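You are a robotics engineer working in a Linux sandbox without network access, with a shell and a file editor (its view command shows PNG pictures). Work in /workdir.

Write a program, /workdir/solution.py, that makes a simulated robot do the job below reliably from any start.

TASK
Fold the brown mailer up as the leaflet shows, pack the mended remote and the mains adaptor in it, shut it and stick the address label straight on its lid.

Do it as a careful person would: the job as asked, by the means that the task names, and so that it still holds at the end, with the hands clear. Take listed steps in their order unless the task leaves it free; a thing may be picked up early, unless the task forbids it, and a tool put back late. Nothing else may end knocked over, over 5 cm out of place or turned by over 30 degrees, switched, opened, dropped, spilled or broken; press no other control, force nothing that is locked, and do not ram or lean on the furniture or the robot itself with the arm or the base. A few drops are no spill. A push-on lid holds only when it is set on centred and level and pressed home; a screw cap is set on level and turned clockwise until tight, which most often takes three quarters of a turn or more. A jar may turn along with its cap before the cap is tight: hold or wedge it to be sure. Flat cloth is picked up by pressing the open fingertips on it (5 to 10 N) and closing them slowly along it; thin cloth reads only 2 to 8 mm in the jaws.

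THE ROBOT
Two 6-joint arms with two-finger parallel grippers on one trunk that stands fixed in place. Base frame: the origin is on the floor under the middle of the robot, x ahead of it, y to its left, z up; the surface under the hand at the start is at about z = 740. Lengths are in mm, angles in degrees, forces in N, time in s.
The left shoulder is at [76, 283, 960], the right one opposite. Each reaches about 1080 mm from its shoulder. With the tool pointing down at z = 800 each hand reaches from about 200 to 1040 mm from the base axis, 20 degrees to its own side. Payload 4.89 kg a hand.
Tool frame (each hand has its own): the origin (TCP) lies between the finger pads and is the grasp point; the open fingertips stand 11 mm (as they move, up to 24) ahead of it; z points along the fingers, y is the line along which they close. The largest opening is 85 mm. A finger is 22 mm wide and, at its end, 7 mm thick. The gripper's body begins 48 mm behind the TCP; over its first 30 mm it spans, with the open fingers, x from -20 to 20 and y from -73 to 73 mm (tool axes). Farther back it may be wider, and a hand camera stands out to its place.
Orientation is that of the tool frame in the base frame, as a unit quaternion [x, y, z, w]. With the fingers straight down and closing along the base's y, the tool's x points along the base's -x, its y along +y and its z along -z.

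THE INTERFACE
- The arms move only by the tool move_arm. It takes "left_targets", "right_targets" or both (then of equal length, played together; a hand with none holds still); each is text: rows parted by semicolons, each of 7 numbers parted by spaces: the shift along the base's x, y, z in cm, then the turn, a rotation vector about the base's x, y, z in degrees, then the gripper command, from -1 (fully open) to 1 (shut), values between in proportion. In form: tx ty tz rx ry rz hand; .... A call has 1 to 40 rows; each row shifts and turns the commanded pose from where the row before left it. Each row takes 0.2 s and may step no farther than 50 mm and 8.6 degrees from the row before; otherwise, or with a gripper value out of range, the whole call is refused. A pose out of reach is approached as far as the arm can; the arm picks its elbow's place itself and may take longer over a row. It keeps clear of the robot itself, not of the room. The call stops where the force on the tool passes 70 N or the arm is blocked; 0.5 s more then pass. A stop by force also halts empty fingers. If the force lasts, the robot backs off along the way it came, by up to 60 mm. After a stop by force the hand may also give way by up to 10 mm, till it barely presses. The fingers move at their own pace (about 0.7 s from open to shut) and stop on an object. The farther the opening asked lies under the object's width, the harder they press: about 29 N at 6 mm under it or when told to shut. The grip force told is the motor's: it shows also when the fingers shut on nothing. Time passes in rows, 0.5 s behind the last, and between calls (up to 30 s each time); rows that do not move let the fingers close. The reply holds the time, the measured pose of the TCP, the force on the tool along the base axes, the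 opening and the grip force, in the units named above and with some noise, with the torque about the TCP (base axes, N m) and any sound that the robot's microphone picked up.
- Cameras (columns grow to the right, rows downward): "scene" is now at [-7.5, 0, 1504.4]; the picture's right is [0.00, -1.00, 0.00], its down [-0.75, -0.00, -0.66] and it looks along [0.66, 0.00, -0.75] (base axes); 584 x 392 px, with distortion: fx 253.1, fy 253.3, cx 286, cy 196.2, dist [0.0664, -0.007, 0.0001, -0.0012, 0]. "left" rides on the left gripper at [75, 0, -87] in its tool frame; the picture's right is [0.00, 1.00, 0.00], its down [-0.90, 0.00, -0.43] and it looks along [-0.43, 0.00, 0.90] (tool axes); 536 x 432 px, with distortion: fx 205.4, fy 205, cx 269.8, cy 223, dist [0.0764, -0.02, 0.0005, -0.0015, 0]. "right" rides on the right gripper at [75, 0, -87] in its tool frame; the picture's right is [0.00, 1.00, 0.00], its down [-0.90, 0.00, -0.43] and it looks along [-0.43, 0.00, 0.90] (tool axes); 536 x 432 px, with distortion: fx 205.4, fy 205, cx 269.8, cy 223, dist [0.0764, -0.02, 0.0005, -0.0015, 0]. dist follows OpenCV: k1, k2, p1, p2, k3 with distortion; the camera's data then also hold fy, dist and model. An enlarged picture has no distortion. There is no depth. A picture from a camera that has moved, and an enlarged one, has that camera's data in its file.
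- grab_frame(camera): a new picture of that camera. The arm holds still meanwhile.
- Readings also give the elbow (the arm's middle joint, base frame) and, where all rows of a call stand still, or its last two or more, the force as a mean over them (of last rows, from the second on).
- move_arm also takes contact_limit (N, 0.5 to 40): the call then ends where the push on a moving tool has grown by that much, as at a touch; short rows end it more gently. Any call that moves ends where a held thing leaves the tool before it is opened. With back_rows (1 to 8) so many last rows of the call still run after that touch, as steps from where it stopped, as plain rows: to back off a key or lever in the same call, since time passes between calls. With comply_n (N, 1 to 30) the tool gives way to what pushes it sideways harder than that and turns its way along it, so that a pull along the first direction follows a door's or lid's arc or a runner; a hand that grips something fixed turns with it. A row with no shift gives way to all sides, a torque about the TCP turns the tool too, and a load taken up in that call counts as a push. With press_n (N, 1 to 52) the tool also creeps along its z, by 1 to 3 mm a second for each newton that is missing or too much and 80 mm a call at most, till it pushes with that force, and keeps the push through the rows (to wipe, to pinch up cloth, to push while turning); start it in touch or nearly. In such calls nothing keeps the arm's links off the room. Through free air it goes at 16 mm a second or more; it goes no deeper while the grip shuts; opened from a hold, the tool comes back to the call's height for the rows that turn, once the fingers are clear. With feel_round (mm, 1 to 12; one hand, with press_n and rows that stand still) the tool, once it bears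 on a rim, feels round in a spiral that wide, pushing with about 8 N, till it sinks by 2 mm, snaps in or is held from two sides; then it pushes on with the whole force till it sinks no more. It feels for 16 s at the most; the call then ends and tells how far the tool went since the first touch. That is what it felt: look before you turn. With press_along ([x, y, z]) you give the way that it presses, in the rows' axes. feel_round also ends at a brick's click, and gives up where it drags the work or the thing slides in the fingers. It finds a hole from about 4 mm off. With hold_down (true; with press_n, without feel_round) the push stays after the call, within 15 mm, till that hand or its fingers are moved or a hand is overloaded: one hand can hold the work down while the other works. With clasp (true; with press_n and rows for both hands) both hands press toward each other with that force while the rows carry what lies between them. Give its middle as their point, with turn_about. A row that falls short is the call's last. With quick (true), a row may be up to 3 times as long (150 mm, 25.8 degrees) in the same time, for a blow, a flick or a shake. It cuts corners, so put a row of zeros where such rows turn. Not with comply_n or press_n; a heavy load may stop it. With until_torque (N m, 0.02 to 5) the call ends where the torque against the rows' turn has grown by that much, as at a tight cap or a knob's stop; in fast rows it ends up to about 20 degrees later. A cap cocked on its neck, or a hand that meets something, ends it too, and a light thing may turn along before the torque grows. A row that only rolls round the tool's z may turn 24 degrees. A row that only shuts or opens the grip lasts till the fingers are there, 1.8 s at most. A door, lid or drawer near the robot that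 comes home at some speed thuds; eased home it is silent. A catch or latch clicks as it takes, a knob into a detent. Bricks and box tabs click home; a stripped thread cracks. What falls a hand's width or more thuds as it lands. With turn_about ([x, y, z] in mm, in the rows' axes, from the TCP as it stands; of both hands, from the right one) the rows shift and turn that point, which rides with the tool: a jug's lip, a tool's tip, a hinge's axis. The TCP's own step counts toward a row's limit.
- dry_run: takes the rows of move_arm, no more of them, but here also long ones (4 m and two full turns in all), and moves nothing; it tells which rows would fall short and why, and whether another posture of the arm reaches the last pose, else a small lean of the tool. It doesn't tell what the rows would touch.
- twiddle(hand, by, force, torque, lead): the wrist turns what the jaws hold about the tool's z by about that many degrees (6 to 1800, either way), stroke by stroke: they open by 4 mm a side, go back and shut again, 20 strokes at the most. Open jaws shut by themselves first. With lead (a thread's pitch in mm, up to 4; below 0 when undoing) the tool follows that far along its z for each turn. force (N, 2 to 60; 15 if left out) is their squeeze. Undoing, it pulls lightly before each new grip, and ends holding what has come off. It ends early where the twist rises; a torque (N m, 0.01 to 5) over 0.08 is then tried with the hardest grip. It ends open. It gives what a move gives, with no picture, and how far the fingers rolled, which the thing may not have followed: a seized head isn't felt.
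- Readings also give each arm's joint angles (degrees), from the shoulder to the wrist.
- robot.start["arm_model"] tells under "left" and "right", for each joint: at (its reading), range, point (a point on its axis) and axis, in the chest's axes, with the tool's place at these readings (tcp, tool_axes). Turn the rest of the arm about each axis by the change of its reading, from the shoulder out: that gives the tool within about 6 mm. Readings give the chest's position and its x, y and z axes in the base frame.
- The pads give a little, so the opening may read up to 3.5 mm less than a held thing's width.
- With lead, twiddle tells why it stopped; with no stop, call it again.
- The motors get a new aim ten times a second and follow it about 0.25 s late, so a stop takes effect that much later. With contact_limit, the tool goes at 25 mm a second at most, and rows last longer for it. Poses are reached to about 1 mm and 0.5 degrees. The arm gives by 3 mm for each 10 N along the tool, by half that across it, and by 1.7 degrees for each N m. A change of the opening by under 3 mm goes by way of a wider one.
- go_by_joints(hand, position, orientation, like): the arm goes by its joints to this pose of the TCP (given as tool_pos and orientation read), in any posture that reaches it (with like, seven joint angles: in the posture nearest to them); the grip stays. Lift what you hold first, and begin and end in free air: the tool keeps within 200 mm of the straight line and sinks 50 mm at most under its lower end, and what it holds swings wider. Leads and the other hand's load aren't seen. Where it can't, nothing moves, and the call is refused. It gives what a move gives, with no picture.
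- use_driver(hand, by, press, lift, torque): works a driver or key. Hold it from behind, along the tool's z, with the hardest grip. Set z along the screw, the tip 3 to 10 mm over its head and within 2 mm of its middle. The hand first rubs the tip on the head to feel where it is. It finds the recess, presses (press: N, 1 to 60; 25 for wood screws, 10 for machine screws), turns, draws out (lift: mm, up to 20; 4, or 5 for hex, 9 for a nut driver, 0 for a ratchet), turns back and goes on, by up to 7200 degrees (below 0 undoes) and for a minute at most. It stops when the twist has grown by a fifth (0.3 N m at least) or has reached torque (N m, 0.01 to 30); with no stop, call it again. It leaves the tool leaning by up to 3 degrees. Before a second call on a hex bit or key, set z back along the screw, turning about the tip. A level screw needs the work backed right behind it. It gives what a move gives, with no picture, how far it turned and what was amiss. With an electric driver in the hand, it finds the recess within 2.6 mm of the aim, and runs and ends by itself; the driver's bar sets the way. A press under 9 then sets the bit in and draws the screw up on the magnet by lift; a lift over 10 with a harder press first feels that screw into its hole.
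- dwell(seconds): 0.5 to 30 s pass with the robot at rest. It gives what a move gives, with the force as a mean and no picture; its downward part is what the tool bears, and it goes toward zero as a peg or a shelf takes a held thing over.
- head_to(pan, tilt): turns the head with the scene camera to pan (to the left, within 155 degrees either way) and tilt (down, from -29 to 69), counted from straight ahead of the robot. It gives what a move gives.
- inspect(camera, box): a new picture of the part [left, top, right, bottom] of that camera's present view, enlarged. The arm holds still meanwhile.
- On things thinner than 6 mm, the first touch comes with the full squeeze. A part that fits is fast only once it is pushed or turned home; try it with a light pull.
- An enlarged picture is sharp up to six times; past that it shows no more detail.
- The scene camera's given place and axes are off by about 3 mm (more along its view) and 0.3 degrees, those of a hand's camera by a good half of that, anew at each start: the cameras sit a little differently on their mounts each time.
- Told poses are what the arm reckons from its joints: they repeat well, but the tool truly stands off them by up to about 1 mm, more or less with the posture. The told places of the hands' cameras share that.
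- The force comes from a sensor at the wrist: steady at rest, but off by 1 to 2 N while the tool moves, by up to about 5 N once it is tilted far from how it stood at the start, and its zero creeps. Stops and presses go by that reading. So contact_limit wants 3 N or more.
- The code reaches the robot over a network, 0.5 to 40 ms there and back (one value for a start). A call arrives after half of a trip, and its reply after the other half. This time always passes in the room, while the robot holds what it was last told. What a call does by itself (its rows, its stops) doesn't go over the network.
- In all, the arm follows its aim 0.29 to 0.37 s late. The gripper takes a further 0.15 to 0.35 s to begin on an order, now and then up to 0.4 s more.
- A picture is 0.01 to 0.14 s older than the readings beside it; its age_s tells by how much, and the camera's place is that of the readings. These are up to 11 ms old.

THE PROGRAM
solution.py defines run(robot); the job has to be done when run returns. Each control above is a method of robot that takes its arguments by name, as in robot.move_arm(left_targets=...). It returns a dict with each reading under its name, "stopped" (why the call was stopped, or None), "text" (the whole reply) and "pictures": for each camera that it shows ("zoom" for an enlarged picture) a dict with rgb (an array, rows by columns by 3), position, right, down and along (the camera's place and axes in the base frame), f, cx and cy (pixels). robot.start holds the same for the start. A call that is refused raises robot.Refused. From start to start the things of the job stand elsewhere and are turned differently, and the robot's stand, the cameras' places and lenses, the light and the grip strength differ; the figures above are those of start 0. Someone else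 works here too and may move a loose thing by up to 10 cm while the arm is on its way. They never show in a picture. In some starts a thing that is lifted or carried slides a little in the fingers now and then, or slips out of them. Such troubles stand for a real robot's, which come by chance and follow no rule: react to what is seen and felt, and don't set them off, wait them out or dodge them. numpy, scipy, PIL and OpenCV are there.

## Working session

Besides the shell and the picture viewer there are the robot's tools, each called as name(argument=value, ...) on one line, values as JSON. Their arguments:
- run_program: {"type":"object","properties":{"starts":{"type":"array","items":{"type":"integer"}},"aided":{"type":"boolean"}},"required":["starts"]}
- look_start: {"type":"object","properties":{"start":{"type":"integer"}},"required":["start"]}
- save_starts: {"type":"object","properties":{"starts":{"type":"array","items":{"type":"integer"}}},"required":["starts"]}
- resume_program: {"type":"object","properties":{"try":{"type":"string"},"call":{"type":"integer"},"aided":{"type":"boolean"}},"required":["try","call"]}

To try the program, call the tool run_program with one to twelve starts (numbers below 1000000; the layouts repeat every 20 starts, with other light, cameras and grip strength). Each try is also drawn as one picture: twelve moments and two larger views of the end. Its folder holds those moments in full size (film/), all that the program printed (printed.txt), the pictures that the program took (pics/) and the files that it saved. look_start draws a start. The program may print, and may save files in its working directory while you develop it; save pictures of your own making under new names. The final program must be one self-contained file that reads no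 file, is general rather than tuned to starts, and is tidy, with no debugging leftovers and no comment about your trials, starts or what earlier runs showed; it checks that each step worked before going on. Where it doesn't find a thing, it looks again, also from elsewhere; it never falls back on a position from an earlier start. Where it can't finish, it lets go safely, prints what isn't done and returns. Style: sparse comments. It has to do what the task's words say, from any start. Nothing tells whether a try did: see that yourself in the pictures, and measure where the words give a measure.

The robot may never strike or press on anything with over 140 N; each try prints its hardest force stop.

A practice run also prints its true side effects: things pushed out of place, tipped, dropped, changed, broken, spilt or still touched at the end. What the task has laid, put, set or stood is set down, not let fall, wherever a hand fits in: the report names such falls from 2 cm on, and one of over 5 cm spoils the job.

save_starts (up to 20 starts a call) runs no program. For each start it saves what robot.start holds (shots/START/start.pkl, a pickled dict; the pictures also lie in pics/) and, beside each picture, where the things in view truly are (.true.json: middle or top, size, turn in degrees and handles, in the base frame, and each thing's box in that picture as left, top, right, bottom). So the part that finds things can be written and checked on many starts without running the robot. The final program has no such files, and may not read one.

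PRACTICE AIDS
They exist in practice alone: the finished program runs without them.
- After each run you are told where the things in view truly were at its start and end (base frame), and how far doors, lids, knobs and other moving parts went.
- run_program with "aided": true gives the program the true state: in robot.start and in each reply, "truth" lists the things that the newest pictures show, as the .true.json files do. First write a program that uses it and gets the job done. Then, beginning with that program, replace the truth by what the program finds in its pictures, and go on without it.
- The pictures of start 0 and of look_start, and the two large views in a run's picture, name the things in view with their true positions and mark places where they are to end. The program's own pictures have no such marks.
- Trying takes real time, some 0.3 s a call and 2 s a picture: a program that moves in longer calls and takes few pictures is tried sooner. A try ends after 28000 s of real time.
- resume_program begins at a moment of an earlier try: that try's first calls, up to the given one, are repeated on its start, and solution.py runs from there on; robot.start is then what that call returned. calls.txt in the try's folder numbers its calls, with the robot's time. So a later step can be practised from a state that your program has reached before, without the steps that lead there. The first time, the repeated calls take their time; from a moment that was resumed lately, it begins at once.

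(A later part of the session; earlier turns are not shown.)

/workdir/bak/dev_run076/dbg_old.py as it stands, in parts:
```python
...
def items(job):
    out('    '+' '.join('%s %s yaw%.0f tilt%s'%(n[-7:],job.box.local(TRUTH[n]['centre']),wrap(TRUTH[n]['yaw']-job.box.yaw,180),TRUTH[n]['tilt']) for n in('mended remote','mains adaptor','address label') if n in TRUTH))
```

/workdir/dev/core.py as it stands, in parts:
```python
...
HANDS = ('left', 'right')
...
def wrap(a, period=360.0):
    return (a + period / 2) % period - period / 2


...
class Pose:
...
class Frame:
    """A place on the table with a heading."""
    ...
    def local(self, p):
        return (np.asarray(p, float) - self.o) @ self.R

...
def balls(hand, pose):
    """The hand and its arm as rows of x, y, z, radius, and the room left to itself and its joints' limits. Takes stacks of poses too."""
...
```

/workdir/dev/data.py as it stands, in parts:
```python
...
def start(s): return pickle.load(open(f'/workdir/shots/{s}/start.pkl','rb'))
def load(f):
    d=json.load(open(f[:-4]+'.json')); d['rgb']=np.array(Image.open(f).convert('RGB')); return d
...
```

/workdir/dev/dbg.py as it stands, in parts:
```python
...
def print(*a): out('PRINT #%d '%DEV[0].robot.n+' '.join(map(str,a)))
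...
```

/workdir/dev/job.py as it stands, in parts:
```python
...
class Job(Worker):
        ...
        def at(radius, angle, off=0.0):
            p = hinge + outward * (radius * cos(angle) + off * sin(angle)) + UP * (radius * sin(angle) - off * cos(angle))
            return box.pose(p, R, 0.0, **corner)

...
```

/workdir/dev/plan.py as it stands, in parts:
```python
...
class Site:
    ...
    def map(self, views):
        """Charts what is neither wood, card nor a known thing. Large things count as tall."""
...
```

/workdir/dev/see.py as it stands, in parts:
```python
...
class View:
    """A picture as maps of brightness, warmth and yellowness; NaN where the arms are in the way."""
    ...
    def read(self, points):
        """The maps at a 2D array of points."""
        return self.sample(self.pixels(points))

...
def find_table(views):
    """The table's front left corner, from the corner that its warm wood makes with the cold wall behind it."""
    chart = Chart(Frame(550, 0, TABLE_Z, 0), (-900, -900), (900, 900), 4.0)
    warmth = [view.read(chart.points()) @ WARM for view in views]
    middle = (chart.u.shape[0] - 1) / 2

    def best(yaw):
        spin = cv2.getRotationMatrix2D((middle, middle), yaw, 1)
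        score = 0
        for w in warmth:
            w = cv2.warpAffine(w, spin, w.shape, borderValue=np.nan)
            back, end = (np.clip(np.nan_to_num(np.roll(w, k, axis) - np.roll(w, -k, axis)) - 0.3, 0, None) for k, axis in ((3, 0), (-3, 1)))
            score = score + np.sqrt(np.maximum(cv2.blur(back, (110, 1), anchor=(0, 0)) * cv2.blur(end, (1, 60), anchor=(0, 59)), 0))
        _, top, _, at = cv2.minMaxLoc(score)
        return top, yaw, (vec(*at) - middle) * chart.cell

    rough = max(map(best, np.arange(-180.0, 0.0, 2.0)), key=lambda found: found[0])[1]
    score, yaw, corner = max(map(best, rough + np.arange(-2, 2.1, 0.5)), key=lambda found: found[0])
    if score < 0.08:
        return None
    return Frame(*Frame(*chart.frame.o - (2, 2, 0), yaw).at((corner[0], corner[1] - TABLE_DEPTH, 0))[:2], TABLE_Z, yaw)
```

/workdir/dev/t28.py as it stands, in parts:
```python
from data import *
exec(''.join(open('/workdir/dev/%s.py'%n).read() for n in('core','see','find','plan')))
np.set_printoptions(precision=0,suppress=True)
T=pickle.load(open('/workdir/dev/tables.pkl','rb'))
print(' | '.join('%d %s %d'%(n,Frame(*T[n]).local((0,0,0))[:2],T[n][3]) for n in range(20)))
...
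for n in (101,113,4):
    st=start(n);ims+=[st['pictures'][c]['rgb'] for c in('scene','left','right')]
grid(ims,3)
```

```bash
cd /workdir/dev; sed -n 231,449p work.py
```

```text
    def reach(self, grip, places, pressed):
        """Through how many of the places the hands can take the mailer in this grip, and how well."""
        site, poses = self.site, {h: stack([place.carry(pose) for place in places]) for h, pose in grip.items()}
        rooms = [site.room(h, pose)[1] for h, pose in poses.items()]
        if pressed:
            rooms += [site.chart.pick(site.inside, pose.p + 24 * pose.R[..., 2]) - 8 for pose in poses.values()] + [site.room_both(poses, (0, 80)) + 4]
        room = np.minimum.accumulate(np.min(rooms, 0))
        stroke = min(math.dist(pose.p[0], pose.p[-1]) for pose in poses.values()) * pressed
        return int((room > 3).sum()), room[room > 3].min(initial=25) + stroke / 4

    def tow(self, places):
        """Leads the mailer through the places by a raised panel, if there is one within reach."""
        arms, handles = self.arms, [(0, -62.5, 42, 0, -3, 0)] * self.is_open_box()
        handles += [(87 * s, 185, 22, 0, 0, 90) for s in (-1, 1) if 'back' not in self.angles and self.angles.get(('wing', s), 0) > 75]
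        grips = [{h: stance(*handle, twist + half, 30)} for *handle, twist in handles for half in (0, 180) for h in HANDS]
        grip = max(grips, key=lambda grip: self.reach(grip, places, False), default=None)
        places = places[1:self.reach(grip, places, False)[0]] if grip else []
        if not places:
            return False
        (hand, pose), = grip.items()
        self.travel(self.alone(hand, self.box.carry(pose)))
        self.fix([hand])
        arms.settle(hand, self.box.carry(pose), 10)
        self.pinch(hand, 'card')
        arms.move({hand: [place.carry(pose).opened(0) for place in places]}, 8)
        self.box = places[-1]
        self.let_go(hand, 24, 45)
        return True

    def slide(self, places):
        """Slides the mailer under two fingertips. The one that moves less presses less, or it would brake the turn."""
        arms, twist = self.arms, 90 + wrap(self.site.table.yaw - places[len(places) // 2].yaw)
        spots = vec((-133, 0), (133, 0), (-204, 0), (204, 0), (0, -91), *[(0, 181)] * ('back' not in self.angles))
        spots, w, most = (vec((-97, 0), (97, 0)), 68, 14) if self.is_shut() else (spots, 3, 30)
        grips = [{'left': stance(*a, w, *unit(a - b) * lean, twist), 'right': stance(*b, w, *unit(b - a) * lean, twist)}
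                 for a, b in itertools.permutations(spots, 2) if np.linalg.norm(a - b) > 190 for lean in (0, 15)]
        grip = max(grips, key=lambda grip: self.reach(grip, places[:10], True))
        places = places[1:self.reach(grip, places[:10], True)[0]]
        if not places or self.is_open_box():
            raise Trouble('the mailer is out of reach')
        self.travel({h: self.box.carry(pose) for h, pose in grip.items()})
        self.fix()
        for h, pose in grip.items():
            arms.settle(h, self.box.carry(pose).shifted(UP * 8), 10)
        stroke = {h: math.dist(self.box.carry(pose).p, places[-1].carry(pose).p) + 1 for h, pose in grip.items()}
        wanted = {h: arms.force(h)[2] + 6 + (most - 6) * stroke[h] / max(stroke.values()) for h in grip}
        sink = {h: 0.0 for h in grip}
        for place in [self.box] * 3 + places:
            arms.move({h: place.carry(pose).shifted(-UP * sink[h]) for h, pose in grip.items()}, 8)
            sink = {h: sink[h] + (wanted[h] - arms.force(h)[2]) * GIVE for h in grip}
        self.box = self.box.toward(places[-1], 0.78)
        arms.move({h: arms.aim[h].shifted(UP * (sink[h] + 5)) for h in grip}, 6)

    def drag(self, number, goal):
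        if not self.tow(self.site.way(number, self.box, goal)):
            self.slide(self.site.way(number, self.box, self.box.toward(goal, 1 + min(0.25, 15 / self.box.offset(goal)))))
        self.overview()

    def room_beside(self, hand, pose, name):
        """The room that a hand has at an item, with the raised card and the other item counted in."""
        faces = [self.box.at(face) for face in mailer_faces(self.angles)]
        faces += [place.at(block(*ITEMS[other])[-1]) for other, place in self.site.items.items() if other != name]
        points = np.vstack([beads(face, 12)[0] for face in faces])
        shape, room = self.site.room(hand, pose.opened(pose.gap + 8))
        gaps = KDTree(points[points[:, 2] > TABLE_Z + 8]).query(shape[..., :15, :3])[0] - shape[..., :15, 3]
        return np.minimum(room, gaps.min(-1))

    def grasps(self, grip, places, lift=150):
        """For each place, the room at the better way round to grasp an item there, and that grasp."""
        ways = [[place.carry(grip.pose(attitude(0, 0, twist))) for place in places] for twist in (90, 270)]
        rooms = np.array([np.min([self.room_beside(grip.hand, stack(way).shifted(UP * up), grip.name) for up in (0, lift)], 0) for way in ways])
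        return rooms.max(0), [ways[k][i] for i, k in enumerate(rooms.argmax(0))]

    def grips(self, name):
        """The ways in which an item can be taken where it lies."""
        if self.load:
            return [self.load]
        grips = [Grip(hand, name, pitch) for pitch in (0, 18, -18) for hand in HANDS]
        rooms = [self.grasps(grip, [self.site.items[name]])[0][0] for grip in grips]
        if max(rooms) < 0:
            self.nudge(name)
        if max(rooms) < -25:
            raise Trouble('the %s is out of reach' % name)
        return [grip for grip, room in zip(grips, rooms) if room > min(0, max(rooms) - 1)]

    def nudge(self, name):
        """Pushes an item that the fingers cannot get round to where they can, if there is a way."""
        arms, site, place, (width, length, _) = self.arms, self.site, self.site.items[name], ITEMS[name]
        free, options = site.free(name, site.chart.fill([self.box.at(hull(mailer_faces(self.angles)))])), []
        for yaw, far in itertools.product((0, 90, 180, 270), range(40, 201, 20)):
            way, half = place.moved(0, 0, yaw), (width if yaw % 180 else length) / 2
            goal = Frame(*way.at((0, far, 0)), place.yaw)
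            at_goal = min(max(self.grasps(Grip(h, name, 0), [goal])[0][0] for h in HANDS), site.chart.pick(free, goal.at(rectangle(width, length))).min() - 5)
            for hand, twist, lean in itertools.product(HANDS, (0, 180), (0, -15, 15)):
                path = [way.pose((0, v - half - 7, w), attitude(lean, 0, twist)) for v, w in ((-12, 90), (-12, 6), (far / 2, 6), (far, 6), (far - 12, 6))]
                room = min(self.room_beside(hand, stack(path), name).min() + 5, at_goal)
                if room > 0:
                    options.append((min(room, 15) - far / 50, hand, path, goal))
        if options:
            _, hand, path, goal = max(options, key=lambda option: option[0])
            self.travel(self.alone(hand, path[0]))
            arms.settle(hand, self.over(path[1], 35))
            arms.settle(hand, path[1], 8)
            arms.move({hand: path[2:]}, 8, contact_limit=6)
            site.items[name] = goal
            self.seek(name)
            raise Slip('the %s had to be pushed clear first' % name)

    def refit(self, hand, name):
        """Fits an item from close by, also as if it had slid along its length."""
        views, last = self.look([hand]), self.site.items[name]
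        return max((fit_item(views, last.moved(0, v), name) for v in sorted(range(-75, 76, 15), key=abs)), key=lambda fit: fit.found.sum())

    def pick(self, grip):
        arms, hand, name = self.arms, grip.hand, grip.name
        ready = lambda: self.grasps(grip, [self.site.items[name]])[1][0].opened(grip.width + 24)
        self.travel(self.alone(hand, ready()))
        for height in (None, 50, 50, 50):
            if height:
                arms.settle(hand, self.over(ready(), height), 20)
            fit = self.refit(hand, name)
            if not fit.share() > 0.6:
                self.seek(name)
                raise Slip('the %s is not where it was' % name)
            last, self.site.items[name] = self.site.items[name], fit.frame
            before, now = self.grasps(grip, [last, fit.frame])[0]
            if now < min(0, before - 5):
                raise Slip('the %s has moved' % name)
            if height and fit.frame.offset(last, 50) < 5:
                break
        arms.settle(hand, self.over(ready(), 40))
        arms.settle(hand, ready(), 8)
        arms.grip(hand, 0)
        fit = self.refit(hand, name)
        if abs(arms.gap(hand) - grip.width) > 5 or fit.share() > 0.6 and fit.frame.offset(self.site.items[name], 0) > 8:
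            raise Slip('the fingers missed the middle of the ' + name)
        self.load = grip
        arms.move({hand: arms.aim[hand].shifted(UP * 30)}, 8)
        self.check_load()

    def check_load(self):
        grip = self.load
        if self.arms.gap(grip.hand) < grip.width - 8:
            self.load = None
            self.seek(grip.name)
            raise Slip('the %s slipped out' % grip.name)

    def set_down(self, goal, play):
        """Lowers the load till it touches, and lets it go."""
        arms, grip, goal = self.arms, self.load, goal.opened(0)
        arms.settle(grip.hand, goal.shifted(UP * 20), 10)
        self.check_load()
        arms.touch(grip.hand, goal.shifted(-UP), 5)
        self.load = None
        self.let_go(grip.hand, grip.width + play, 85)

    def park(self, name, zone):
        """Sets an item down out of the mailer's way."""
        spots, options = self.site.spots(name, zone), []
        for grip in self.grips(name) if spots else ():
            rooms, poses = self.grasps(grip, spots, 200)
            options += [(k + 20 * abs(grip.pitch), grip, spots[k], poses[k].opened(0)) for k in np.flatnonzero(rooms > 12)[:1]]
        if not options:
            raise Trouble('there is no place to put the %s aside' % name)
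        _, grip, spot, goal = min(options, key=lambda option: option[0])
        if not self.load:
            self.pick(grip)
        self.travel(self.alone(grip.hand, goal), self.safe() + 10)
        self.check_load()
        self.set_down(goal, 20)
        self.site.items[name] = spot

    def make_room(self, number):
        """Moves the items and the mailer as far as a stage needs it."""
        site = self.site
        if number and site.margins(number, [self.box])[0] >= (-10 if self.is_shut() else 4):
            chain = [([number], [self.box])]
        else:
            chain = site.chain(number, self.box)
        zone = site.swept(chain)
        for name in sorted(site.items, key=lambda name: not self.load or name != self.load.name):
            if site.lies_in(name, zone) or self.load:
                self.park(name, zone)
        stages, (*_, goal) = chain[0]
        for _ in range(8):
            off = self.box.offset(goal)
            if off < 12 or off < 30 and min(site.margins(k, [self.box])[0] for k in stages) > 10:
                return
            self.drag(number, goal)
        if site.margins(number, [self.box])[0] < 0:
            raise Slip('the mailer is not yet within reach')

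    def withdraw(self):
        """Lets go of the card and takes the hands up."""
        arms = self.arms
        free = set(HANDS) - {self.holder and self.holder[0], self.load and self.load.hand}
        for hand in free:
            arms.sync(hand)
            if arms.gap(hand) > 1.4 and arms.tip(hand)[2] < TABLE_Z + self.safe():
                self.let_go(hand, min(85, arms.gap(hand) + 20), 45)
        self.rise(free, 90)
        self.rise(HANDS, 260)

    def recover(self):
        """After a slip, finds out how things stand."""
        self.withdraw()
        views, items = self.overview(), self.site.items
        for name in items:
            if not (self.load and self.load.name == name) and fit_item(views, items[name], name).share() < 0.4:
                items[name] = self.spot_item(views, name) or items[name]

    def give_up(self):
        with contextlib.suppress(Slip, Trouble, self.robot.Refused):
            self.withdraw()
            if self.load:
                goal = self.grasps(self.load, [self.site.items[self.load.name]])[1][0].opened(0)
                self.travel(self.alone(self.load.hand, goal))
                self.set_down(goal, 20)
```

```bash
cd /workdir/dev; sed -n 1,235p job.py
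```

```text
LID_HINGE, LABEL_PLACE = vec(-10, 62, 66.5), (20, 2)


class Job(Worker):
    def __init__(self, robot):
        super().__init__(robot)
        self.packed, self.corner, self.laid = {}, None, False

    def begin(self, work, ready, pin, newtons, brace=(0, 0)):
        """One hand pins the mailer down while the other waits over its first pose."""
        keep = HAND[-SIDE[work]]
        self.travel({work: self.box.carry(ready), keep: self.box.carry(pin)})
        self.fix()
        self.arms.settle(work, self.over(self.box.carry(ready), 90 + ready.p[2] / 2))
        self.hold(keep, self.box.carry(pin), newtons, brace)
        self.fix([work])

    def watch(self, hand, off, height):
        """A pose from which a hand sees the box from its own side."""
        return self.lookout(hand, Frame(*self.box.o, self.site.table.yaw).moved(SIDE[hand] * off, 0), height)

    def confirm(self, angles, play=15):
        """Looks whether the loose creases stay bent as they should."""
        self.angles.update(angles)
        self.overview()
        if any(abs(self.angles.get(name, 0) - angles[name]) > play for name in self.loose):
            raise Slip('the card does not stay as it was folded')
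        self.angles.update(angles)
        self.loose = ()

    def lift_edge(self, name, hand, R, hinge, outward, length, thrust):
        """Breaks a crease by pushing on the panel's edge and raising it by friction."""
        arms, box = self.arms, self.box
        hinge, outward = vec(*hinge, 1.5), vec(*outward, 0)
        inward = -box.R @ outward
        corner = dict(x=-11.0 * np.sign(R[:, 0] @ outward), y=-4.3 * np.sign(round(R[2, 1], 2)))

        def at(radius, angle, off=0.0):
            p = hinge + outward * (radius * cos(angle) + off * sin(angle)) + UP * (radius * sin(angle) - off * cos(angle))
            return box.pose(p, R, 0.0, **corner)

        arms.settle(hand, at(length + 8, 0, -6), 10)
        if arms.touch(hand, at(length + 8, 0, 7)):
            hinge[2] += arms.pose(hand).p[2] - at(length, 0, 1.5).p[2]
        radius, sink = length - thrust * GIVE * 0.6, 2.5
        arms.move({hand: at(length + 7, 0, 0.5)})
        zero = arms.force(hand)
        for _ in range(6):
            arms.move({hand: at(radius, 0, sink)}, 3)
            force = (zero - arms.force(hand)) @ inward
            high = arms.pose(hand).p[2] - at(length, 0, 1.5).p[2]
            if high > 0.7:
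                sink += high
                arms.move({hand: [at(radius + force / 3 + 1, 0, sink - high)] * 2})
            elif force > thrust - 2:
                break
            radius -= max(0.0, thrust - force) * GIVE * 1.1
        self.follow()
        shift = (arms.pose(hand).p - at(length, 0).p) @ box.R @ outward
        if abs(shift) > 9:
            raise Slip('the finger did not meet the edge')
        radius = length + (arms.aim[hand].p - arms.pose(hand).p) @ box.R @ outward
        box.o -= inward * shift
        self.angles[name] = 15
        arms.move({hand: [at(radius, a, sink) for a in range(3, 43, 3)]})
        if (zero - arms.force(hand)) @ inward < thrust / 4:
            raise Slip('the finger lost the edge')
        arms.move({hand: [at(length + 2, 42), at(length + 6, 20, 3), at(length + 6, 0, -3)]}, 10)
        self.follow()

    def beneath(self, R, hinge, outward, length, angle):
        """The pose in which the side of the finger bears a raised panel's edge."""
        hinge, outward = vec(*hinge, 1.5), vec(*outward, 0)
        slope = R[:, 2] @ outward / R[2, 2]
        edge = hinge + (outward * cos(angle) + UP * sin(angle)) * length + outward * 1.5 * sin(angle)
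        depth = min(edge[2] - 5 - 22 * abs(slope), np.interp(angle, (20, 70), (20, 12)))
        return self.box.pose(edge - (UP + outward * slope) * depth, R, 0.0, x=-11.0 * np.sign(R[:, 0] @ outward))

    def fold_over(self, hand, R, hinge, outward, length, to):
        """Pushes a raised panel over and keeps it there till the crease has set."""
        arms, box = self.arms, self.box
        root, out = vec(*hinge, 1.5), vec(*outward, 0)

        def under(angle):
            return self.beneath(R, hinge, outward, length, angle)

        def upon(angle):
            normal = out * sin(angle) - UP * cos(angle)
            stand = 1.5 + 11 * abs(normal @ R[:, 0]) + 4.3 * abs(normal @ R[:, 1])
            return box.pose(root + (out * cos(angle) + UP * sin(angle)) * (length - 19) + normal * stand, R)

        arms.move({hand: under(15).shifted(box.R @ out * 8)}, 15)
        sweep = [under(a) for a in range(15, 76, 6)] + [upon(a) for a in np.linspace(90, to, 8)]
        arms.move({hand: sweep}, 10)
        arms.wait(6)
        arms.move({hand: sweep[:9:-1] + [under(0.6 * to - 15)]}, 15)
        self.follow()

    def crease_wing(self, side):
        hand, R = HAND[side], attitude(-2 * side, 0, CAMERA[side])
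        wing = (89.3 * side, 192), (side, 0), 55.7
        pin = HERE.pose((-25 * side, 192, 3), attitude(-20 * side, 0, CAMERA[-side]), x=11)
        self.loose = ('wing', side),
        self.begin(hand, HERE.pose((164 * side, 192, 0), R), pin, 26, (4 * side, 0))
        if ('wing', side) not in self.angles:
            self.lift_edge(('wing', side), hand, R, *wing, 11)
        self.fold_over(hand, attitude(8 * side, 0, CAMERA[side]), *wing, 160)
        self.confirm({('wing', side): 96}, 17)

    def crease_flap(self):
        R, flap = attitude(-22, -2, 90), ((0, 238.5), (0, 1), 58)
        self.loose = 'flap',
        self.begin('left', HERE.pose((0, 315, 0), R), stance(0, 145, 3, 22, 0, 90), 34, (0, 8))
        if 'flap' not in self.angles:
            self.lift_edge('flap', 'left', R, *flap, 16)
        self.fold_over('left', R, *flap, 93)
        self.confirm({'flap': 53}, 20)

    def raise_back(self):
        """Leads the back wall by the lid's wing. Both creases are softened first, so that the lid can be bent back out of the way."""
        arms = self.arms

        def on_wing(wall, lid, gap=0.0, frame=None):
            pads = vec(89.3, 59 + 65 * cos(wall), 1.5 + 65 * sin(wall)) + turn(x=lid) @ vec(0, 55, 26)
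            return (frame or self.box).pose(pads, attitude(0, 22 - lid, 90), gap, z=tip_reach(0) - tip_reach(gap) - 18)

        wall = self.angles.get('back', 0)
        start, self.loose = (wall, wall + self.angles.get('lid', 0)), ('back', 'lid')
        self.begin('right', on_wing(*start, 40, HERE), HERE.pose((-25, -25, 3), attitude(-15, -25, 90), x=11), 34)
        arms.settle('right', on_wing(*start, 40), 10)
        self.pinch('right', 'wing')
        for seconds, *turns in ((3, start, (0, 82)), (3, (0, 82), (0, 5), (80, 80)),
                                (7, (80, 80), (50, 45), (36, 20), (34, 5), (40, 0), (60, 0), (90, 15), (120, 30), (140, 40), (158, 48)),
                                (0.5, (158, 48), (90, 25)))[2 * (wall > 0):]:
            arms.move({'right': [on_wing(*x) for x in between([start, *turns[1:]], 6)]}, 10)
            arms.wait(seconds)
            start = turns[-1]
        self.let_go('right', 40, 60)
        self.follow()
        self.confirm({'back': 82, 'lid': -64, ('ear', -1, 1): -30, ('ear', 1, 1): -30})

    def raise_front(self):
        R = attitude(-15, 2, 90)
        self.loose = 'front',
        self.begin('left', HERE.pose((22, -143, 0), R), HERE.pose((48, 20, 3), attitude(22, 0, 180), x=11), 38, (0, -9))
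        if 'front' not in self.angles:
            self.lift_edge('front', 'left', R, (22, -59), (0, -1), 65, 15)
        self.fold_over('left', attitude(-20, -12, 90), (-35, -59), (0, -1), 65, 149)
        self.confirm({'front': 85, ('ear', -1, -1): -10, ('ear', 1, -1): -10})

    def fold_ear(self, side, end):
        arms, hand = self.arms, HAND[side]
        up, inner = vec(0, end * cos(85), sin(85)), vec(0, -end * sin(85), cos(85))

        def on_ear(angle, gap=0.0, height=34.0):
            along = vec(side * cos(angle), 0, 0) + inner * sin(angle)
            p = vec(97.4 * side, 59 * end, 1.5) + along * 45 + up * (height + tip_reach(0) - tip_reach(gap))
            return self.box.pose(p, attitude(0, 5 * end, 90 + side * end * (90 - angle)), gap)

        self.travel({hand: on_ear(-8, 55)}, 85 if end < 0 else 110)
        arms.settle(hand, on_ear(-8, 55), 10)
        self.pinch(hand, 'ear')
        arms.move({hand: [on_ear(a) for a in np.linspace(-8, 150, 28)]}, 12)
        arms.wait(6)
        arms.move({hand: [on_ear(a) for a in np.linspace(150, 88, 9)]})
        if arms.gap(hand) < 1.5:
            raise Slip('the ear slipped out of the fingers')
        arms.grip(hand, 24)
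        arms.move({hand: on_ear(88, 24, 85)})
        self.follow()
        self.angles['ear', side, end] = 88

    def raise_side(self, side):
        """Breaks the side wall's three creases and curls it up against the ears."""
        arms, hand = self.arms, HAND[side]
        R, panel = attitude(-2 * side, 0, CAMERA[side]), ((169 * side, 0), (side, 0), 66)

        def behind(u, w):
            return self.box.pose((u * side, 0, w), attitude(20 * side, 0, CAMERA[side]), x=-11)

        self.travel({hand: self.box.pose((254 * side, 0, 0), R)}, 85)
        if ('inner', side) not in self.angles:
            self.lift_edge(('inner', side), hand, R, *panel, 9)
        sweep = [self.beneath(attitude(4 * side, 0, CAMERA[side]), *panel, a) for a in range(12, 55, 6)]
        arms.move({hand: sweep[0].shifted(self.box.R @ vec(8 * side, 0, 0))}, 15)
        arc = [behind(*p) for p in ((195, 52), (186, 64), (176, 82), (150, 97), (115, 106), (82, 105), (66, 92), (62, 78))]
        arms.move({hand: sweep + arc}, 10)
        self.angles.update({('wall', side): 40, ('top', side): 12, ('inner', side): 30})
        arms.move({hand: [behind(75, 105), behind(120, 110), behind(205, 90)]}, 20)
        self.follow()

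    def lock_side(self, side):
        """Gathers the wall between the fingers and draws it down till its tabs click. The palm then seats it."""
        arms, hand = self.arms, HAND[side]

        def astride(u, w, gap, out=0.0, ahead=42.0):
            return self.box.pose((u * side, ahead * 0.57, w), attitude(out * side, -ahead, 90), gap, y=-side * gap / 2)

        def press(gap, newtons):
            arms.grip(hand, gap)
            for _ in range(9):
                if arms.clicks < 2:
                    lack = newtons - (arms.force(hand) - zero)[2]
                    arms.move({hand: [arms.aim[hand].shifted(-UP * min(5.0, lack * GIVE))] * 3}, 4)

        if self.angles['wall', side] < 75:
            arms.clicks = 0
        arms.move({hand: astride(200, 58, 52, 45, 0)})
        zero = arms.force(hand)
        gather = (140, 58, 52, 45, 0), (113, 52, 52, 42, 0), (103.5, 56, 50, 20, 0), (103, 56, 46, 0, 0), (103, 46, 42, 0, 0), (103, 27, 34), (103, 27, 27)
        arms.move({hand: [astride(*p) for p in gather]}, 8)
        # The hand rises while it shuts, or the tabs would jam on the floor.
        for p in (103, 29, 21), (103, 31, 17), (103, 33, 13.5), (103, 34, 10), (97.5, 35, 0):
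            arms.move({hand: [astride(*p)] * 2}, 4)
        if not 7.5 < arms.gap(hand) < 13:
            raise Slip('the fingers missed the wall')
        # An eased grip slides down the wall, so that the palm comes to bear on its top.
        for gap, newtons in (0, 38), (6.5, 40), (0, 42), (6.5, 46):
            if arms.clicks < 2:
                press(gap, newtons)
        arms.grip(hand, 14)
        arms.touch(hand, arms.aim[hand].shifted(-UP * 14), 14)
        arms.grip(hand, 20)
        arms.move({hand: [astride(107, 45, 22), astride(107, 85, 22, 0, 30)]}, 12)
        self.follow()
        if arms.clicks < 2:
            raise Slip('the tabs did not click')

    def fold_side(self, side):
        pin = HERE.pose((-40 * side, 0, 3), attitude(-22 * side, 0, CAMERA[-side]), x=11)
        self.loose = ('wall', side), ('inner', side)
        self.begin(HAND[side], stance(170 * side, -60, 100, 0, 0, CAMERA[side]), pin, 26)
        for end in (-1, 1):
```

```bash
cd /workdir/dev; sed -n 236,451p job.py; cat dbg.py; cat data.py
```

```text
            if self.angles['ear', side, end] < 45:
                self.fold_ear(side, end)
        if ('wall', side) not in self.angles:
            self.raise_side(side)
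        self.lock_side(side)
        self.loose = ('wall', side),
        self.confirm({(part, side): 90 for part in ('wall', 'top', 'inner')} | {'front': 85, 'back': 85, 'lid': -64})

    def pack(self, name):
        """Sets an item down in the box, rolled so that the hand clears the nearer wall."""
        v, lean, floor = (28, 17, 3) if name == 'remote' else (np.clip(self.packed['remote'] - 47, -27, -19), -10, 8)

        def inside(grip):
            return self.box.carry(grip.pose(attitude(0, -lean, CAMERA[SIDE[grip.hand]]), (0, v, floor + grip.width / 2 * sin(abs(lean)))))

        def merit(grip):
            return min(self.grasps(grip, [self.site.items[name]])[0][0], self.site.room(grip.hand, inside(grip))[1], 15)

        grip = max(self.grips(name), key=merit)
        if not self.load:
            self.pick(grip)
        other = HAND[-SIDE[grip.hand]]
        self.travel({grip.hand: inside(grip).opened(0), other: self.watch(other, 260, 300)})
        self.check_load()
        self.fix()
        self.set_down(inside(grip), 9)
        self.site.items[name] = self.box.moved(0, v, 90)
        fit = fit_item(self.overview(), Frame(*self.box.at((0, v, 3)), self.box.yaw + 90), name)
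        place = fit.frame if fit.share() > 0.35 else self.seek(name)
        corners = self.box.local(place.at(rectangle(*ITEMS[name][:2])))
        if np.abs(corners[:, 0]).max() > 88 or np.abs(corners[:, 1] - 4).max() > 57:
            self.site.items[name] = place
            raise Slip('the %s does not lie well in the box' % name)
        self.packed[name] = corners[:, 1].mean()
        del self.site.items[name]

    def raise_lid(self):
        """Leaves the lid about upright: by its wing if it lies back, by its flap if it has sprung open again."""
        arms, now = self.arms, 87 + self.angles.get('lid', 0)

        def behind_flap(lid):
            return self.box.pose(LID_HINGE + turn(x=lid) @ vec(0, 155.5, 41) - UP * 22, attitude(0, 0, 90), x=-11)

        def on_wing(lid, gap=0.0):
            return self.box.pose(vec(89.3, 64.7, 66.3) + turn(x=lid) @ vec(0, 68, 24), attitude(0, 45 - lid, 90), gap)

        if now < 62:
            self.travel({'right': on_wing(now, 40)})
            arms.settle('right', on_wing(now, 40), 10)
            self.pinch('right', 'wing')
            arms.move({'right': [on_wing(a) for a in np.linspace(now, 102, 16)] + [on_wing(102)] * 3 + [on_wing(90)]}, 10)
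            self.let_go('right', 30, 60)
        elif now > 102:
            path = [behind_flap(a) for a in np.linspace(now, 45, 18)]
            start = path[0].shifted(self.box.R @ vec(0, -30, 0))
            self.travel({'right': start})
            arms.settle('right', start, 10)
            arms.move({'right': path}, 12)
            arms.wait(6)
            arms.move({'right': path[:-9:-1]}, 12)
        self.angles['lid'] = -10
        self.travel({'right': self.box.carry(stance(70, -10, 255, 0, 0, 90))})
        self.follow()
        self.fix(['right'])

    def shut_lid(self):
        """The front finger leads the tuck flap in behind the front wall, then the rear one presses the lid home."""
        arms = self.arms

        def on_flap(lid, flap, radius, lean):
            p = LID_HINGE + turn(x=lid) @ (vec(0, 114.5, 0) + turn(x=flap) @ vec(0, radius, -1.5))
            return self.box.pose(p, attitude(0, lean, 180), 60, y=30)

        def on_lid(lid, radius, lean):
            return self.box.pose(LID_HINGE + turn(x=lid) @ vec(0, radius, -1.5), attitude(0, lean, 180), 85, y=-42.5)

        self.loose = 'lid', 'flap'
        self.begin('right', stance(89, 116, self.safe() + 20, 0, 20, 90, 40), stance(-107, -10, 68, -20, 0, 0), 34)
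        if self.angles.get('lid', 0) < 65:
            self.raise_lid()
            stops = ((55, 55, 35, 10), (83, 58, 36, 8), (119, 72, 38, -3), (141, 98, 40, -15), (145, 117, 40, -14), (153, 115, 35, -7), (161, 112, 28, -4))
            path = [on_flap(*x) for x in between(stops, 5)]
            self.travel({'right': path[0]})
            arms.settle('right', path[0], 10)
            if arms.move({'right': path}, 10, contact_limit=12):
                raise Slip('the tuck flap did not go in')
        arms.move({'right': [on_lid(*x) for x in between(((163, 54, 0), (165, 56, 12), (176, 76, 15)), 3)]}, 10)
        arms.touch('right', on_lid(190, 76, 15), 10)
        # Drawing the lid forward stands the back wall upright.
        arms.move({'right': [arms.aim['right'].shifted(self.box.R @ vec(0, v, -2.5)) for v in (0, -9)]}, 3)
        arms.wait(7)
        if (arms.pose('right').p - on_lid(180, 76, 15).p)[2] > 8:
            raise Slip('the lid does not go home')
        arms.move({'right': arms.aim['right'].shifted(UP * 40)}, 10)
        self.loose = 'lid',
        self.confirm({'back': 90, 'lid': 90, 'flap': 90}, 19)

    def on_label(self, label, height, corner, twist, radius, angle, tilt=None, gap=0.0, finger=0):
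        """A pose on the label's loose front strip, which hinges 15 mm before its middle."""
        R = attitude(0, (angle if tilt is None else tilt) - 90, twist)
        p = corner, -15.3 - radius * cos(angle), height + radius * sin(angle)
        return label.pose(p, R, gap, y=finger * np.sign(R[2, 1]) * gap / 2)

    def peel_label(self):
        """Lifts a corner of the label and draws it off. Returns which corner is held, and how."""
        arms, site = self.arms, self.site
        self.travel(self.alone('right', self.lookout('right', site.label.moved(0, -20), 190)), 190)
        fit = Fit(self.look(['right']), site.label, [LABEL], [0], BRIGHT, (7, 4, 3))
        if not fit.share() > 0.7:
            found = find_label(self.glance(site.label.o, 300), site.table) or site.label
            site.label = Frame(*found.o, site.label.yaw + wrap(found.yaw - site.label.yaw, 90))
            raise Slip('the label is not where it was')
        label = site.label = fit.frame

        def room(corner, twist, top):
            poses = [self.on_label(label, 75.2, corner, twist, *p) for p in ((60, 35), (20, 35), (20, top), (110, top))]
            poses += [self.on_label(self.box.moved(*LABEL_PLACE), LID_TOP + up, corner, twist, 20, 35) for up in (0, 110)]
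            return min(site.room('right', stack(poses), False)[1].min(), 20) + top / 10 + corner / 8

        corner, twist, top = max(itertools.product((-36, 36), (0, 180), (90, 82, 75)), key=lambda way: room(*way))
        at = lambda *args: self.on_label(label, 75.2, corner, twist, *args)
        self.travel({'right': at(45, -12, 35, 22, -1)}, 130)
        for pose in (at(45, -12, 35, 22, -1), at(24, -16, 35, 22, -1), at(20, 35, 35, 22)):
            arms.settle('right', pose, 5)
        arms.grip('right', 0)
        arms.move({'right': [at(20, a) for a in np.linspace(35, top, 12)]}, 4)
        start, zero = arms.aim['right'], arms.force('right')
        for up, roll in ((2, 0), (4, 3), (7, 4), (12, 4), (100, 0)):
            Q = turn(*label.R @ vec(0, -roll * np.sign(corner), 0))
            arms.move({'right': Pose(start.p + UP * up, Q @ start.R, 0)}, 3)
            if up == 12 and (zero - arms.force('right'))[2] > 8:
                arms.move({'right': start}, 3)
                raise Slip('the label would not come off')
        return corner, twist

    def label_on_lid(self):
        views = self.overview()
        fit = Fit(views, self.box.moved(*LABEL_PLACE), [rectangle(92, 92, LID_TOP)], [0], -WARM)
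        if not fit.share() > 0.5:
            raise Slip('the label is not on the lid')
        return fit.frame

    def stick_label(self):
        """Lays the label down from its far edge. The other hand then pins it, or it would follow the glued finger."""
        if self.laid:
            return
        arms = self.arms
        corner, twist = self.corner = self.corner or self.peel_label()

        def arc(angle):
            return self.box.moved(*LABEL_PLACE).pose((corner, 46 - 78.5 * cos(angle), LID_TOP + 78.5 * sin(angle)), attitude(0, -55, twist))

        def flat(*args):
            return self.on_label(self.box.moved(*LABEL_PLACE), LID_TOP, corner, twist, 20, 35, *args)

        def pin(u):
            return self.box.moved(*LABEL_PLACE).pose((u, 32, LID_TOP - 1), attitude(-20, 9, 0), x=11)

        self.travel({'right': arc(52), 'left': pin(-78)}, 190)
        self.fix(['left'])
        arms.move({'right': arc(52)}, 15)
        self.corner, self.laid = None, True
        try:
            arms.move({'right': [arc(a) for a in (44, 35, 25, 15)] + [flat()]}, 3)
            self.hold('left', pin(-30), 12)
        finally:
            arms.move({'right': [flat(35, 10, -1)] * 4})
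            self.let_go('right', 10, 35)

    def press_label(self):
        arms, R, label = self.arms, attitude(0, 0, 90), self.label_on_lid()
        self.travel(self.alone('right', label.pose((0, 0, LID_TOP), R)), 120)
        for v, u in itertools.product((31, 0, -31), (-31, 0, 31)):
            above = label.pose((u, v, LID_TOP + (8 if v >= 0 else 25)), R)
            arms.move({'right': [self.over(arms.aim['right'], above.p[2] - 24 - TABLE_Z), above]}, 15)
            arms.touch('right', label.pose((u, v, LID_TOP - 8), R), 7)
            arms.wait(0.5)
        self.loose = 'lid',
        label = self.label_on_lid()
        if not self.is_shut():
            raise Trouble('the lid has come open')
        if abs(wrap(label.yaw - self.box.yaw)) > 6:
            raise Trouble('the label lies askew')

    def steps(self):
        return [(0, 'crease the right wing', self.crease_wing, 1), (0, 'crease the left wing', self.crease_wing, -1),
                (1, 'crease the tuck flap', self.crease_flap), (2, 'raise the back wall', self.raise_back),
                (3, 'raise the front wall', self.raise_front), (4, 'lock the right side', self.fold_side, 1),
                (5, 'lock the left side', self.fold_side, -1), (6, 'pack the remote', self.pack, 'remote'),
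                (6, 'pack the adaptor', self.pack, 'adaptor'), (6, 'shut the lid', self.shut_lid),
                (6, 'stick the label on', self.stick_label), (6, 'press the label down', self.press_label)]

    def attempt(self, stage, what, step, *args):
        for tried in range(6):
            try:
                if tried:
                    self.recover()
                if not (self.corner or self.laid or self.load and step == self.pack):
                    self.make_room(stage)
                return step(*args)
            except Slip as slip:
                print('Trying again to %s: %s.' % (what, slip))
        raise Trouble('it did not work in six tries')


def run(robot):
    job = Job(robot)
    steps = job.steps()
    try:
        job.survey()
        while steps:
            job.attempt(*steps[0])
            steps.pop(0)
    except (Trouble, Slip, robot.Refused) as trouble:
        print('Stopped: %s. Not done: %s.' % (trouble, ', '.join(step[1] for step in steps)))
        job.give_up()


import pickle,sys,time,traceback
np.set_printoptions(precision=1,suppress=True,linewidth=200)
SHORT={'right':'R','left':'L','front':'f','back':'b','ear':'E','wall':'W','inner':'i','outer':'o','top':'t','lid':'Lid','wing':'w','tuck':'T','flap':''}
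TRUTH={};ANG={};SEEN={};FULL={'remote':'mended remote','adaptor':'mains adaptor','label':'address label','box':'brown mailer'};REC=[];DEV=[None]
def out(s,f='log.txt'):
    s=re.sub(r' +',' ',s).replace('[ ','[').replace(' ]',']');open(f,'a').write(s+'\n')
    if f=='log.txt': out('** '+s,'detail.txt')
def where(k=3):
    f=sys._getframe();names=[]
    while f and f.f_code.co_name!='run': names.append(f.f_code.co_name);f=f.f_back
    return '/'.join([n for n in names[::-1] if n not in('attempt','g','where','move','_play','confirm','begin','look','look_over','wait','fit_mailer','<listcomp>','slow','fit_item','__init__','note')][-k:])
def thing(n):
    t=TRUTH.get(FULL[n]);return t and Frame(*t['centre'][:2],740.,t['yaw'])
def err(f,n,per=360):
    t=thing(n);return '%s%+.1f'%(f.local(t.o)[:2],wrap(t.yaw-f.yaw,per)) if t and f else '-'
class Spy:
    def __init__(s,r):
        s.r=r;s.start=r.start;s.Refused=r.Refused;s.n=0;s.see(r.start);s.t=0
    def see(s,r):
        for t in r.get('truth') or []:
            was=TRUTH.get(t['name'])
            if was and t['name'] in FULL.values() and np.linalg.norm(vec(*was['centre'])-t['centre'])>9 and 'drag' not in where(9) and not(DEV[0] and DEV[0].load) and not(t['name'].startswith('addr') and 'label' in where(9)):
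                out('  JUMP #%d %s %s %s->%s yaw %s->%s'%(s.n,where(),t['name'],was['centre'],t['centre'],was['yaw'],t['yaw']))
            TRUTH[t['name']]=t
            if 'now' in t and t['name'].startswith('brown'): ANG[''.join(SHORT[w] for w in t['name'].split()[2:])]=t['now']
    def __getattr__(s,k):
        f=getattr(s.r,k)
        def g(**kw):
            r=f(**kw);s.n+=1;s.see(r);job=DEV[0]
            if k=='dry_run' and 'fall short' in r['text']: out('  dry #%d %s %s'%(s.n,where(),re.sub(r'(, \d+)+','',r['text'])[:110]),'detail.txt')
            if k=='dry_run' or 'time_s' not in r: return r
            s.t=r['time_s'];o='#%d t%.0f %s'%(s.n,s.t,where())
            b=job.box or HERE
            for h in HANDS:
                if h+'_targets' in kw or job.holder and job.holder[0]==h:
                    R=Rotation.from_quat(r[h+'_orientation']).as_matrix();gap=min(85,r[h+'_finger_gap'])
                    o+=' %s%s F%s g%.1f'%(h[0],b.local(r[h+'_tool_pos']+R[:,2]*tip_reach(gap)),np.round(vec(*r[h+'_wrist_force'])@b.R).astype(int),gap)
            if thing('box'): o+=' box'+err(b,'box')
            for q,v in sorted(ANG.items()):
                if abs(v-SEEN.get(q,0))>1.4: o+=' %s=%.0f'%(q,v);SEEN[q]=v
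            if job.load and FULL[job.load.name] in TRUTH:
                h=job.load.hand;R=Rotation.from_quat(r[h+'_orientation']).as_matrix();t=TRUTH[FULL[job.load.name]]
                o+=' load%s tilt%s'%((vec(*t['centre'])-r[h+'_tool_pos'])@R,t['tilt'])
            if 'label' in where(9) and FULL['label'] in TRUTH:
                t=TRUTH[FULL['label']];o+=' lab%s%+.0f/%s z%s'%(b.local(t['centre']),wrap(t['yaw']-b.yaw),t['tilt'],t['foot_top_z'])
            if r.get('stopped'): o+=' STOP '+r['stopped'][11:70]
            out(o+' '+r.get('heard',''),'detail.txt')
            if r.get('stopped') and 'left the tool' not in r['stopped'] and 'touch' not in where(): out('  !STOP #%d %s %s'%(s.n,where(),r['stopped'][:110]))
            if 'thud' in r.get('heard',''): out('  !HEARD #%d %s %s'%(s.n,where(),r['heard']))
            for q in r:
                if 'short' in q or 'reach' in q: out('  !#%d %s %s: %s'%(s.n,where(),q[:50],str(r[q])[:100]))
            return r
        return g
KEYS={'front':'fW','back':'bW','lid':'Lid','flap':'T'}
for s_,n_ in((-1,'L'),(1,'R')): KEYS.update({('wing',s_):n_+'Lidw',('wall',s_):n_+'oW',('inner',s_):n_+'iW'})
SUBST=True;T0=time.time()
class Dev(Job):
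    def look(s,hands=HANDS):
        views=super().look(hands);n=s.robot.n
        REC.append(dict(where=where(9),pics=[(n-len(hands)+1+k,h) for k,h in enumerate(hands)],shapes=s.arms.shapes(),mounts=dict(s.mounts),angles=dict(s.angles),
            box=s.box and (*s.box.o,s.box.yaw),table=(*s.site.table.o,s.site.table.yaw),truth=dict(TRUTH),ang=dict(ANG),
            tools={h:(s.arms.pose(h).p,s.arms.pose(h).R,s.arms.gap(h)) for h in HANDS},load=s.load and vars(s.load)))
        pickle.dump(REC,open('rec.pkl','wb'));return views
    def fit_mailer(s,views,guess,**k):
        fit=super().fit_mailer(views,guess,**k);o='%s #%d t%.0f %s>%s %.2f/%d'%(where(2),s.robot.n,s.robot.t,err(guess,'box'),err(fit.frame,'box'),fit.share(),len(fit.found));t=thing('box')
        if SUBST and t and s.box and guess.offset(t,100)<14 and (fit.frame.offset(t,100)>5 or fit.share()<.76):
            o+=' SUBST?'
        out(o,'log.txt' if 'SUBST' in o or not fit.share()>.8 or not t or fit.frame.offset(t,100)>4 or not s.box else 'detail.txt');return fit
    def overview(s):
        views=super().overview()
        if s.loose: out('  read #%d '%s.robot.n+' '.join('%s %d/%d'%(KEYS[n],s.angles.get(n,0),ANG.get(KEYS[n],0)) for n in s.loose))
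        return views
    def label_on_lid(s):
        f=super().label_on_lid();out('  label seen %s%+.1f err %s'%(s.box.local(f.o)[:2],wrap(f.yaw-s.box.yaw),err(f,'label')));return f
    def survey(s):
        super().survey();site=s.site
        out('survey %s mounts %s %s'%(' '.join(n[0]+err(f,n,360 if n=='label' else 180) for n,f in [*site.items.items(),('label',site.label)]),s.mounts['left'],s.mounts['right']))
    def attempt(s,stage,what,*a):
        super().attempt(stage,what,*a)
        now={k:round(v) for k,v in ANG.items()};ch=' '.join('%s=%d'%(k,v) for k,v in now.items() if abs(v-s.last.get(k,0))>4);s.last=now
        out('== %s #%d t%.0f %s'%(what,s.robot.n,s.robot.t,ch));out('wall %.0f'%(time.time()-T0),'detail.txt');out('grip %s %s'%(s.arms.reply['left_grip_force'],s.arms.reply['right_grip_force']),'detail.txt')
        if stage==6 and thing('box'): out('   '+' '.join('%s%s%+.0f/%s'%(n[0],thing('box').local(TRUTH[FULL[n]]['centre']),wrap(thing(n).yaw-thing('box').yaw),TRUTH[FULL[n]]['tilt']) for n in('remote','adaptor','label') if thing(n)))
    last={}
    def tow(s,places):
        s.towed=super().tow(places);return s.towed
    def drag(s,k,goal):
        was=s.box;super().drag(k,goal);out('%s #%d by %s%+.0f left %s%+.1f'%('tow' if s.towed else 'slide',s.robot.n,was.local(goal.o)[:2],wrap(goal.yaw-was.yaw),goal.local(s.box.o)[:2],wrap(s.box.yaw-goal.yaw)))
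    def park(s,name,zone):
        super().park(name,zone);out('parked #%d %s %s'%(s.robot.n,name,err(s.site.items[name],name,180)))
    def refit(s,hand,name):
        fit=super().refit(hand,name);out('  refit #%d %s g%d %s %.2f/%d'%(s.robot.n,name,s.arms.gap(hand),err(fit.frame,name,180),fit.share(),len(fit.found)));return fit
_fit_item=fit_item
def fit_item(views,guess,name):
    fit=_fit_item(views,guess,name)
    if 'refit' not in where(9): out('  %s %s %s %.2f/%d'%(where(1),name,err(fit.frame,name,180),fit.share(),len(fit.found)),'log.txt' if not fit.share()>.7 else 'detail.txt')
    return fit
def print(*a): out('PRINT #%d '%DEV[0].robot.n+' '.join(map(str,a)))
_run=run;_Job=Job
def Job(robot):
    DEV[0]=Dev(Spy(robot));return DEV[0]
def run(robot):
    try: _run(robot)
    except Exception: out(traceback.format_exc()[-900:])
import json,glob,pickle,sys,numpy as np
from PIL import Image
sys.path.insert(0,'/workdir/dev')
def truth(s):
    T={}
    for f in glob.glob(f'/workdir/shots/{s}/pics/*.true.json'):
        t=json.load(open(f))
        for x in (t if isinstance(t,list) else t.get('things',t)): T[x['name']]=x
    return T
def start(s): return pickle.load(open(f'/workdir/shots/{s}/start.pkl','rb'))
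def load(f):
    d=json.load(open(f[:-4]+'.json')); d['rgb']=np.array(Image.open(f).convert('RGB')); return d
def grid(ims,cols,f='/workdir/pics/m.jpg'):
    ims=[np.dstack([i]*3) if i.ndim==2 else i for i in ims]
    h=max(i.shape[0] for i in ims);w=max(i.shape[1] for i in ims);o=np.zeros((h*((len(ims)-1)//cols+1),w*cols,3),'u1')
    for k,i in enumerate(ims): o[k//cols*h:k//cols*h+i.shape[0],k%cols*w:k%cols*w+i.shape[1]]=np.clip(i,0,255)
    Image.fromarray(o).save(f,quality=88)
```

```bash
cd /workdir/dev; cat > t27.py <<'E'
from data import *
src=''.join(open('/workdir/dev/%s.py'%n).read() for n in('core','see','find','plan'))
src=src.replace("    if score < 0.08:","    global SC;SC=score\n    if score < 0.08:")
exec(src)
T=pickle.load(open('/workdir/dev/tables.pkl','rb'))
o=[]
for n in map(int,sys.argv[1:]):
    st=start(n)
    shapes=np.vstack([balls(h,Pose(st[h+'_tool_pos'],Rotation.from_quat(st[h+'_orientation']).as_matrix(),85))[0] for h in HANDS])
    V={c:View(p,shapes,c) for c,p in st['pictures'].items()};s='%d:'%n;t=Frame(*T[n%20])
    for cams in (('scene',),('scene','left','right')):
        f=find_table([V[c] for c in cams])
        s+=' %s s%.2f'%(f and '%d/%+d'%(np.linalg.norm(f.at((400,250,0))-t.at((400,250,0))),wrap(f.yaw-t.yaw)),SC)
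        if f and abs(wrap(f.yaw-t.yaw))>5: s+=' org%s'%f.local((0,0,740)).round()
    o.append(s)
print(' | '.join(o))
E
ls ../shots | tr '\n' ' '; (python3 t27.py 0 1 2 3 4 5 6 7 8 9 10 11 12 13 14 15 16 17 18 19 > /tmp/a.txt &) ; python3 t27.py 83 100 101 102 103 104 105 107 109 111 112 113 115 117 119 123 129 132 133 143; sleep 5; cat /tmp/a.txt
```

```text
0 1 10 100 101 102 103 104 105 107 109 11 111 112 113 115 117 119 12 123 129 13 132 133 14 143 15 16 17 18 19 2 3 4 5 6 7 8 83 9 83: 174/+90 s0.25 org[-186.  608.    0.] 4/+2 s0.36 | 100: 20/+0 s0.32 20/+0 s0.32 | 101: 740/-95 s0.20 org[ 657. -684.    0.] 15/+0 s0.36 | 102: 8/+0 s0.45 8/+0 s0.78 | 103: 8/+0 s0.45 4/+0 s0.88 | 104: 0/+0 s0.26 252/+89 s0.28 org[-574.  159.    0.] | 105: 9/-1 s0.43 6/+0 s0.76 | 107: 9/-1 s0.41 6/-1 s0.67 | 109: 12/+0 s0.45 8/+0 s0.85 | 111: 10/+1 s0.29 7/+2 s0.37 | 112: 12/+1 s0.27 8/+0 s0.50 | 113: 14/+2 s0.20 127/+90 s0.24 org[-186.  564.    0.] | 115: 21/-2 s0.27 5/+0 s0.49 | 117: 8/+0 s0.33 19/-1 s0.50 | 119: 12/+0 s0.41 8/+0 s0.68 | 123: 8/+0 s0.40 6/+0 s0.78 | 129: 12/+0 s0.44 8/+0 s0.66 | 132: 9/+0 s0.27 10/+0 s0.61 | 133: 8/+0 s0.44 8/+0 s0.65 | 143: 8/+1 s0.28 11/-1 s0.54
0: 4/+0 s0.27 4/+0 s0.27 | 1: 0/+0 s0.40 4/+0 s0.61 | 2: 0/+0 s0.41 5/-1 s0.63 | 3: 0/+0 s0.42 0/+0 s0.70 | 4: 0/+0 s0.23 4/+1 s0.32 | 5: 0/+0 s0.39 0/+0 s0.61 | 6: 0/+0 s0.38 0/+0 s0.58 | 7: 3/+0 s0.31 3/+0 s0.66 | 8: 0/+0 s0.46 5/-1 s0.72 | 9: 0/+0 s0.45 0/+0 s0.73 | 10: 0/+0 s0.36 16/-2 s0.48 | 11: 0/+0 s0.38 5/+1 s0.68 | 12: 0/+0 s0.40 5/+0 s0.76 | 13: 0/+0 s0.45 0/+0 s0.66 | 14: 0/+0 s0.48 3/+0 s0.72 | 15: 12/-2 s0.30 4/+0 s0.53 | 16: 0/+0 s0.46 5/+0 s0.71 | 17: 0/+0 s0.39 26/-4 s0.50 | 18: 0/+0 s0.39 8/+0 s0.61 | 19: 0/+0 s0.43 5/-1 s0.73
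```

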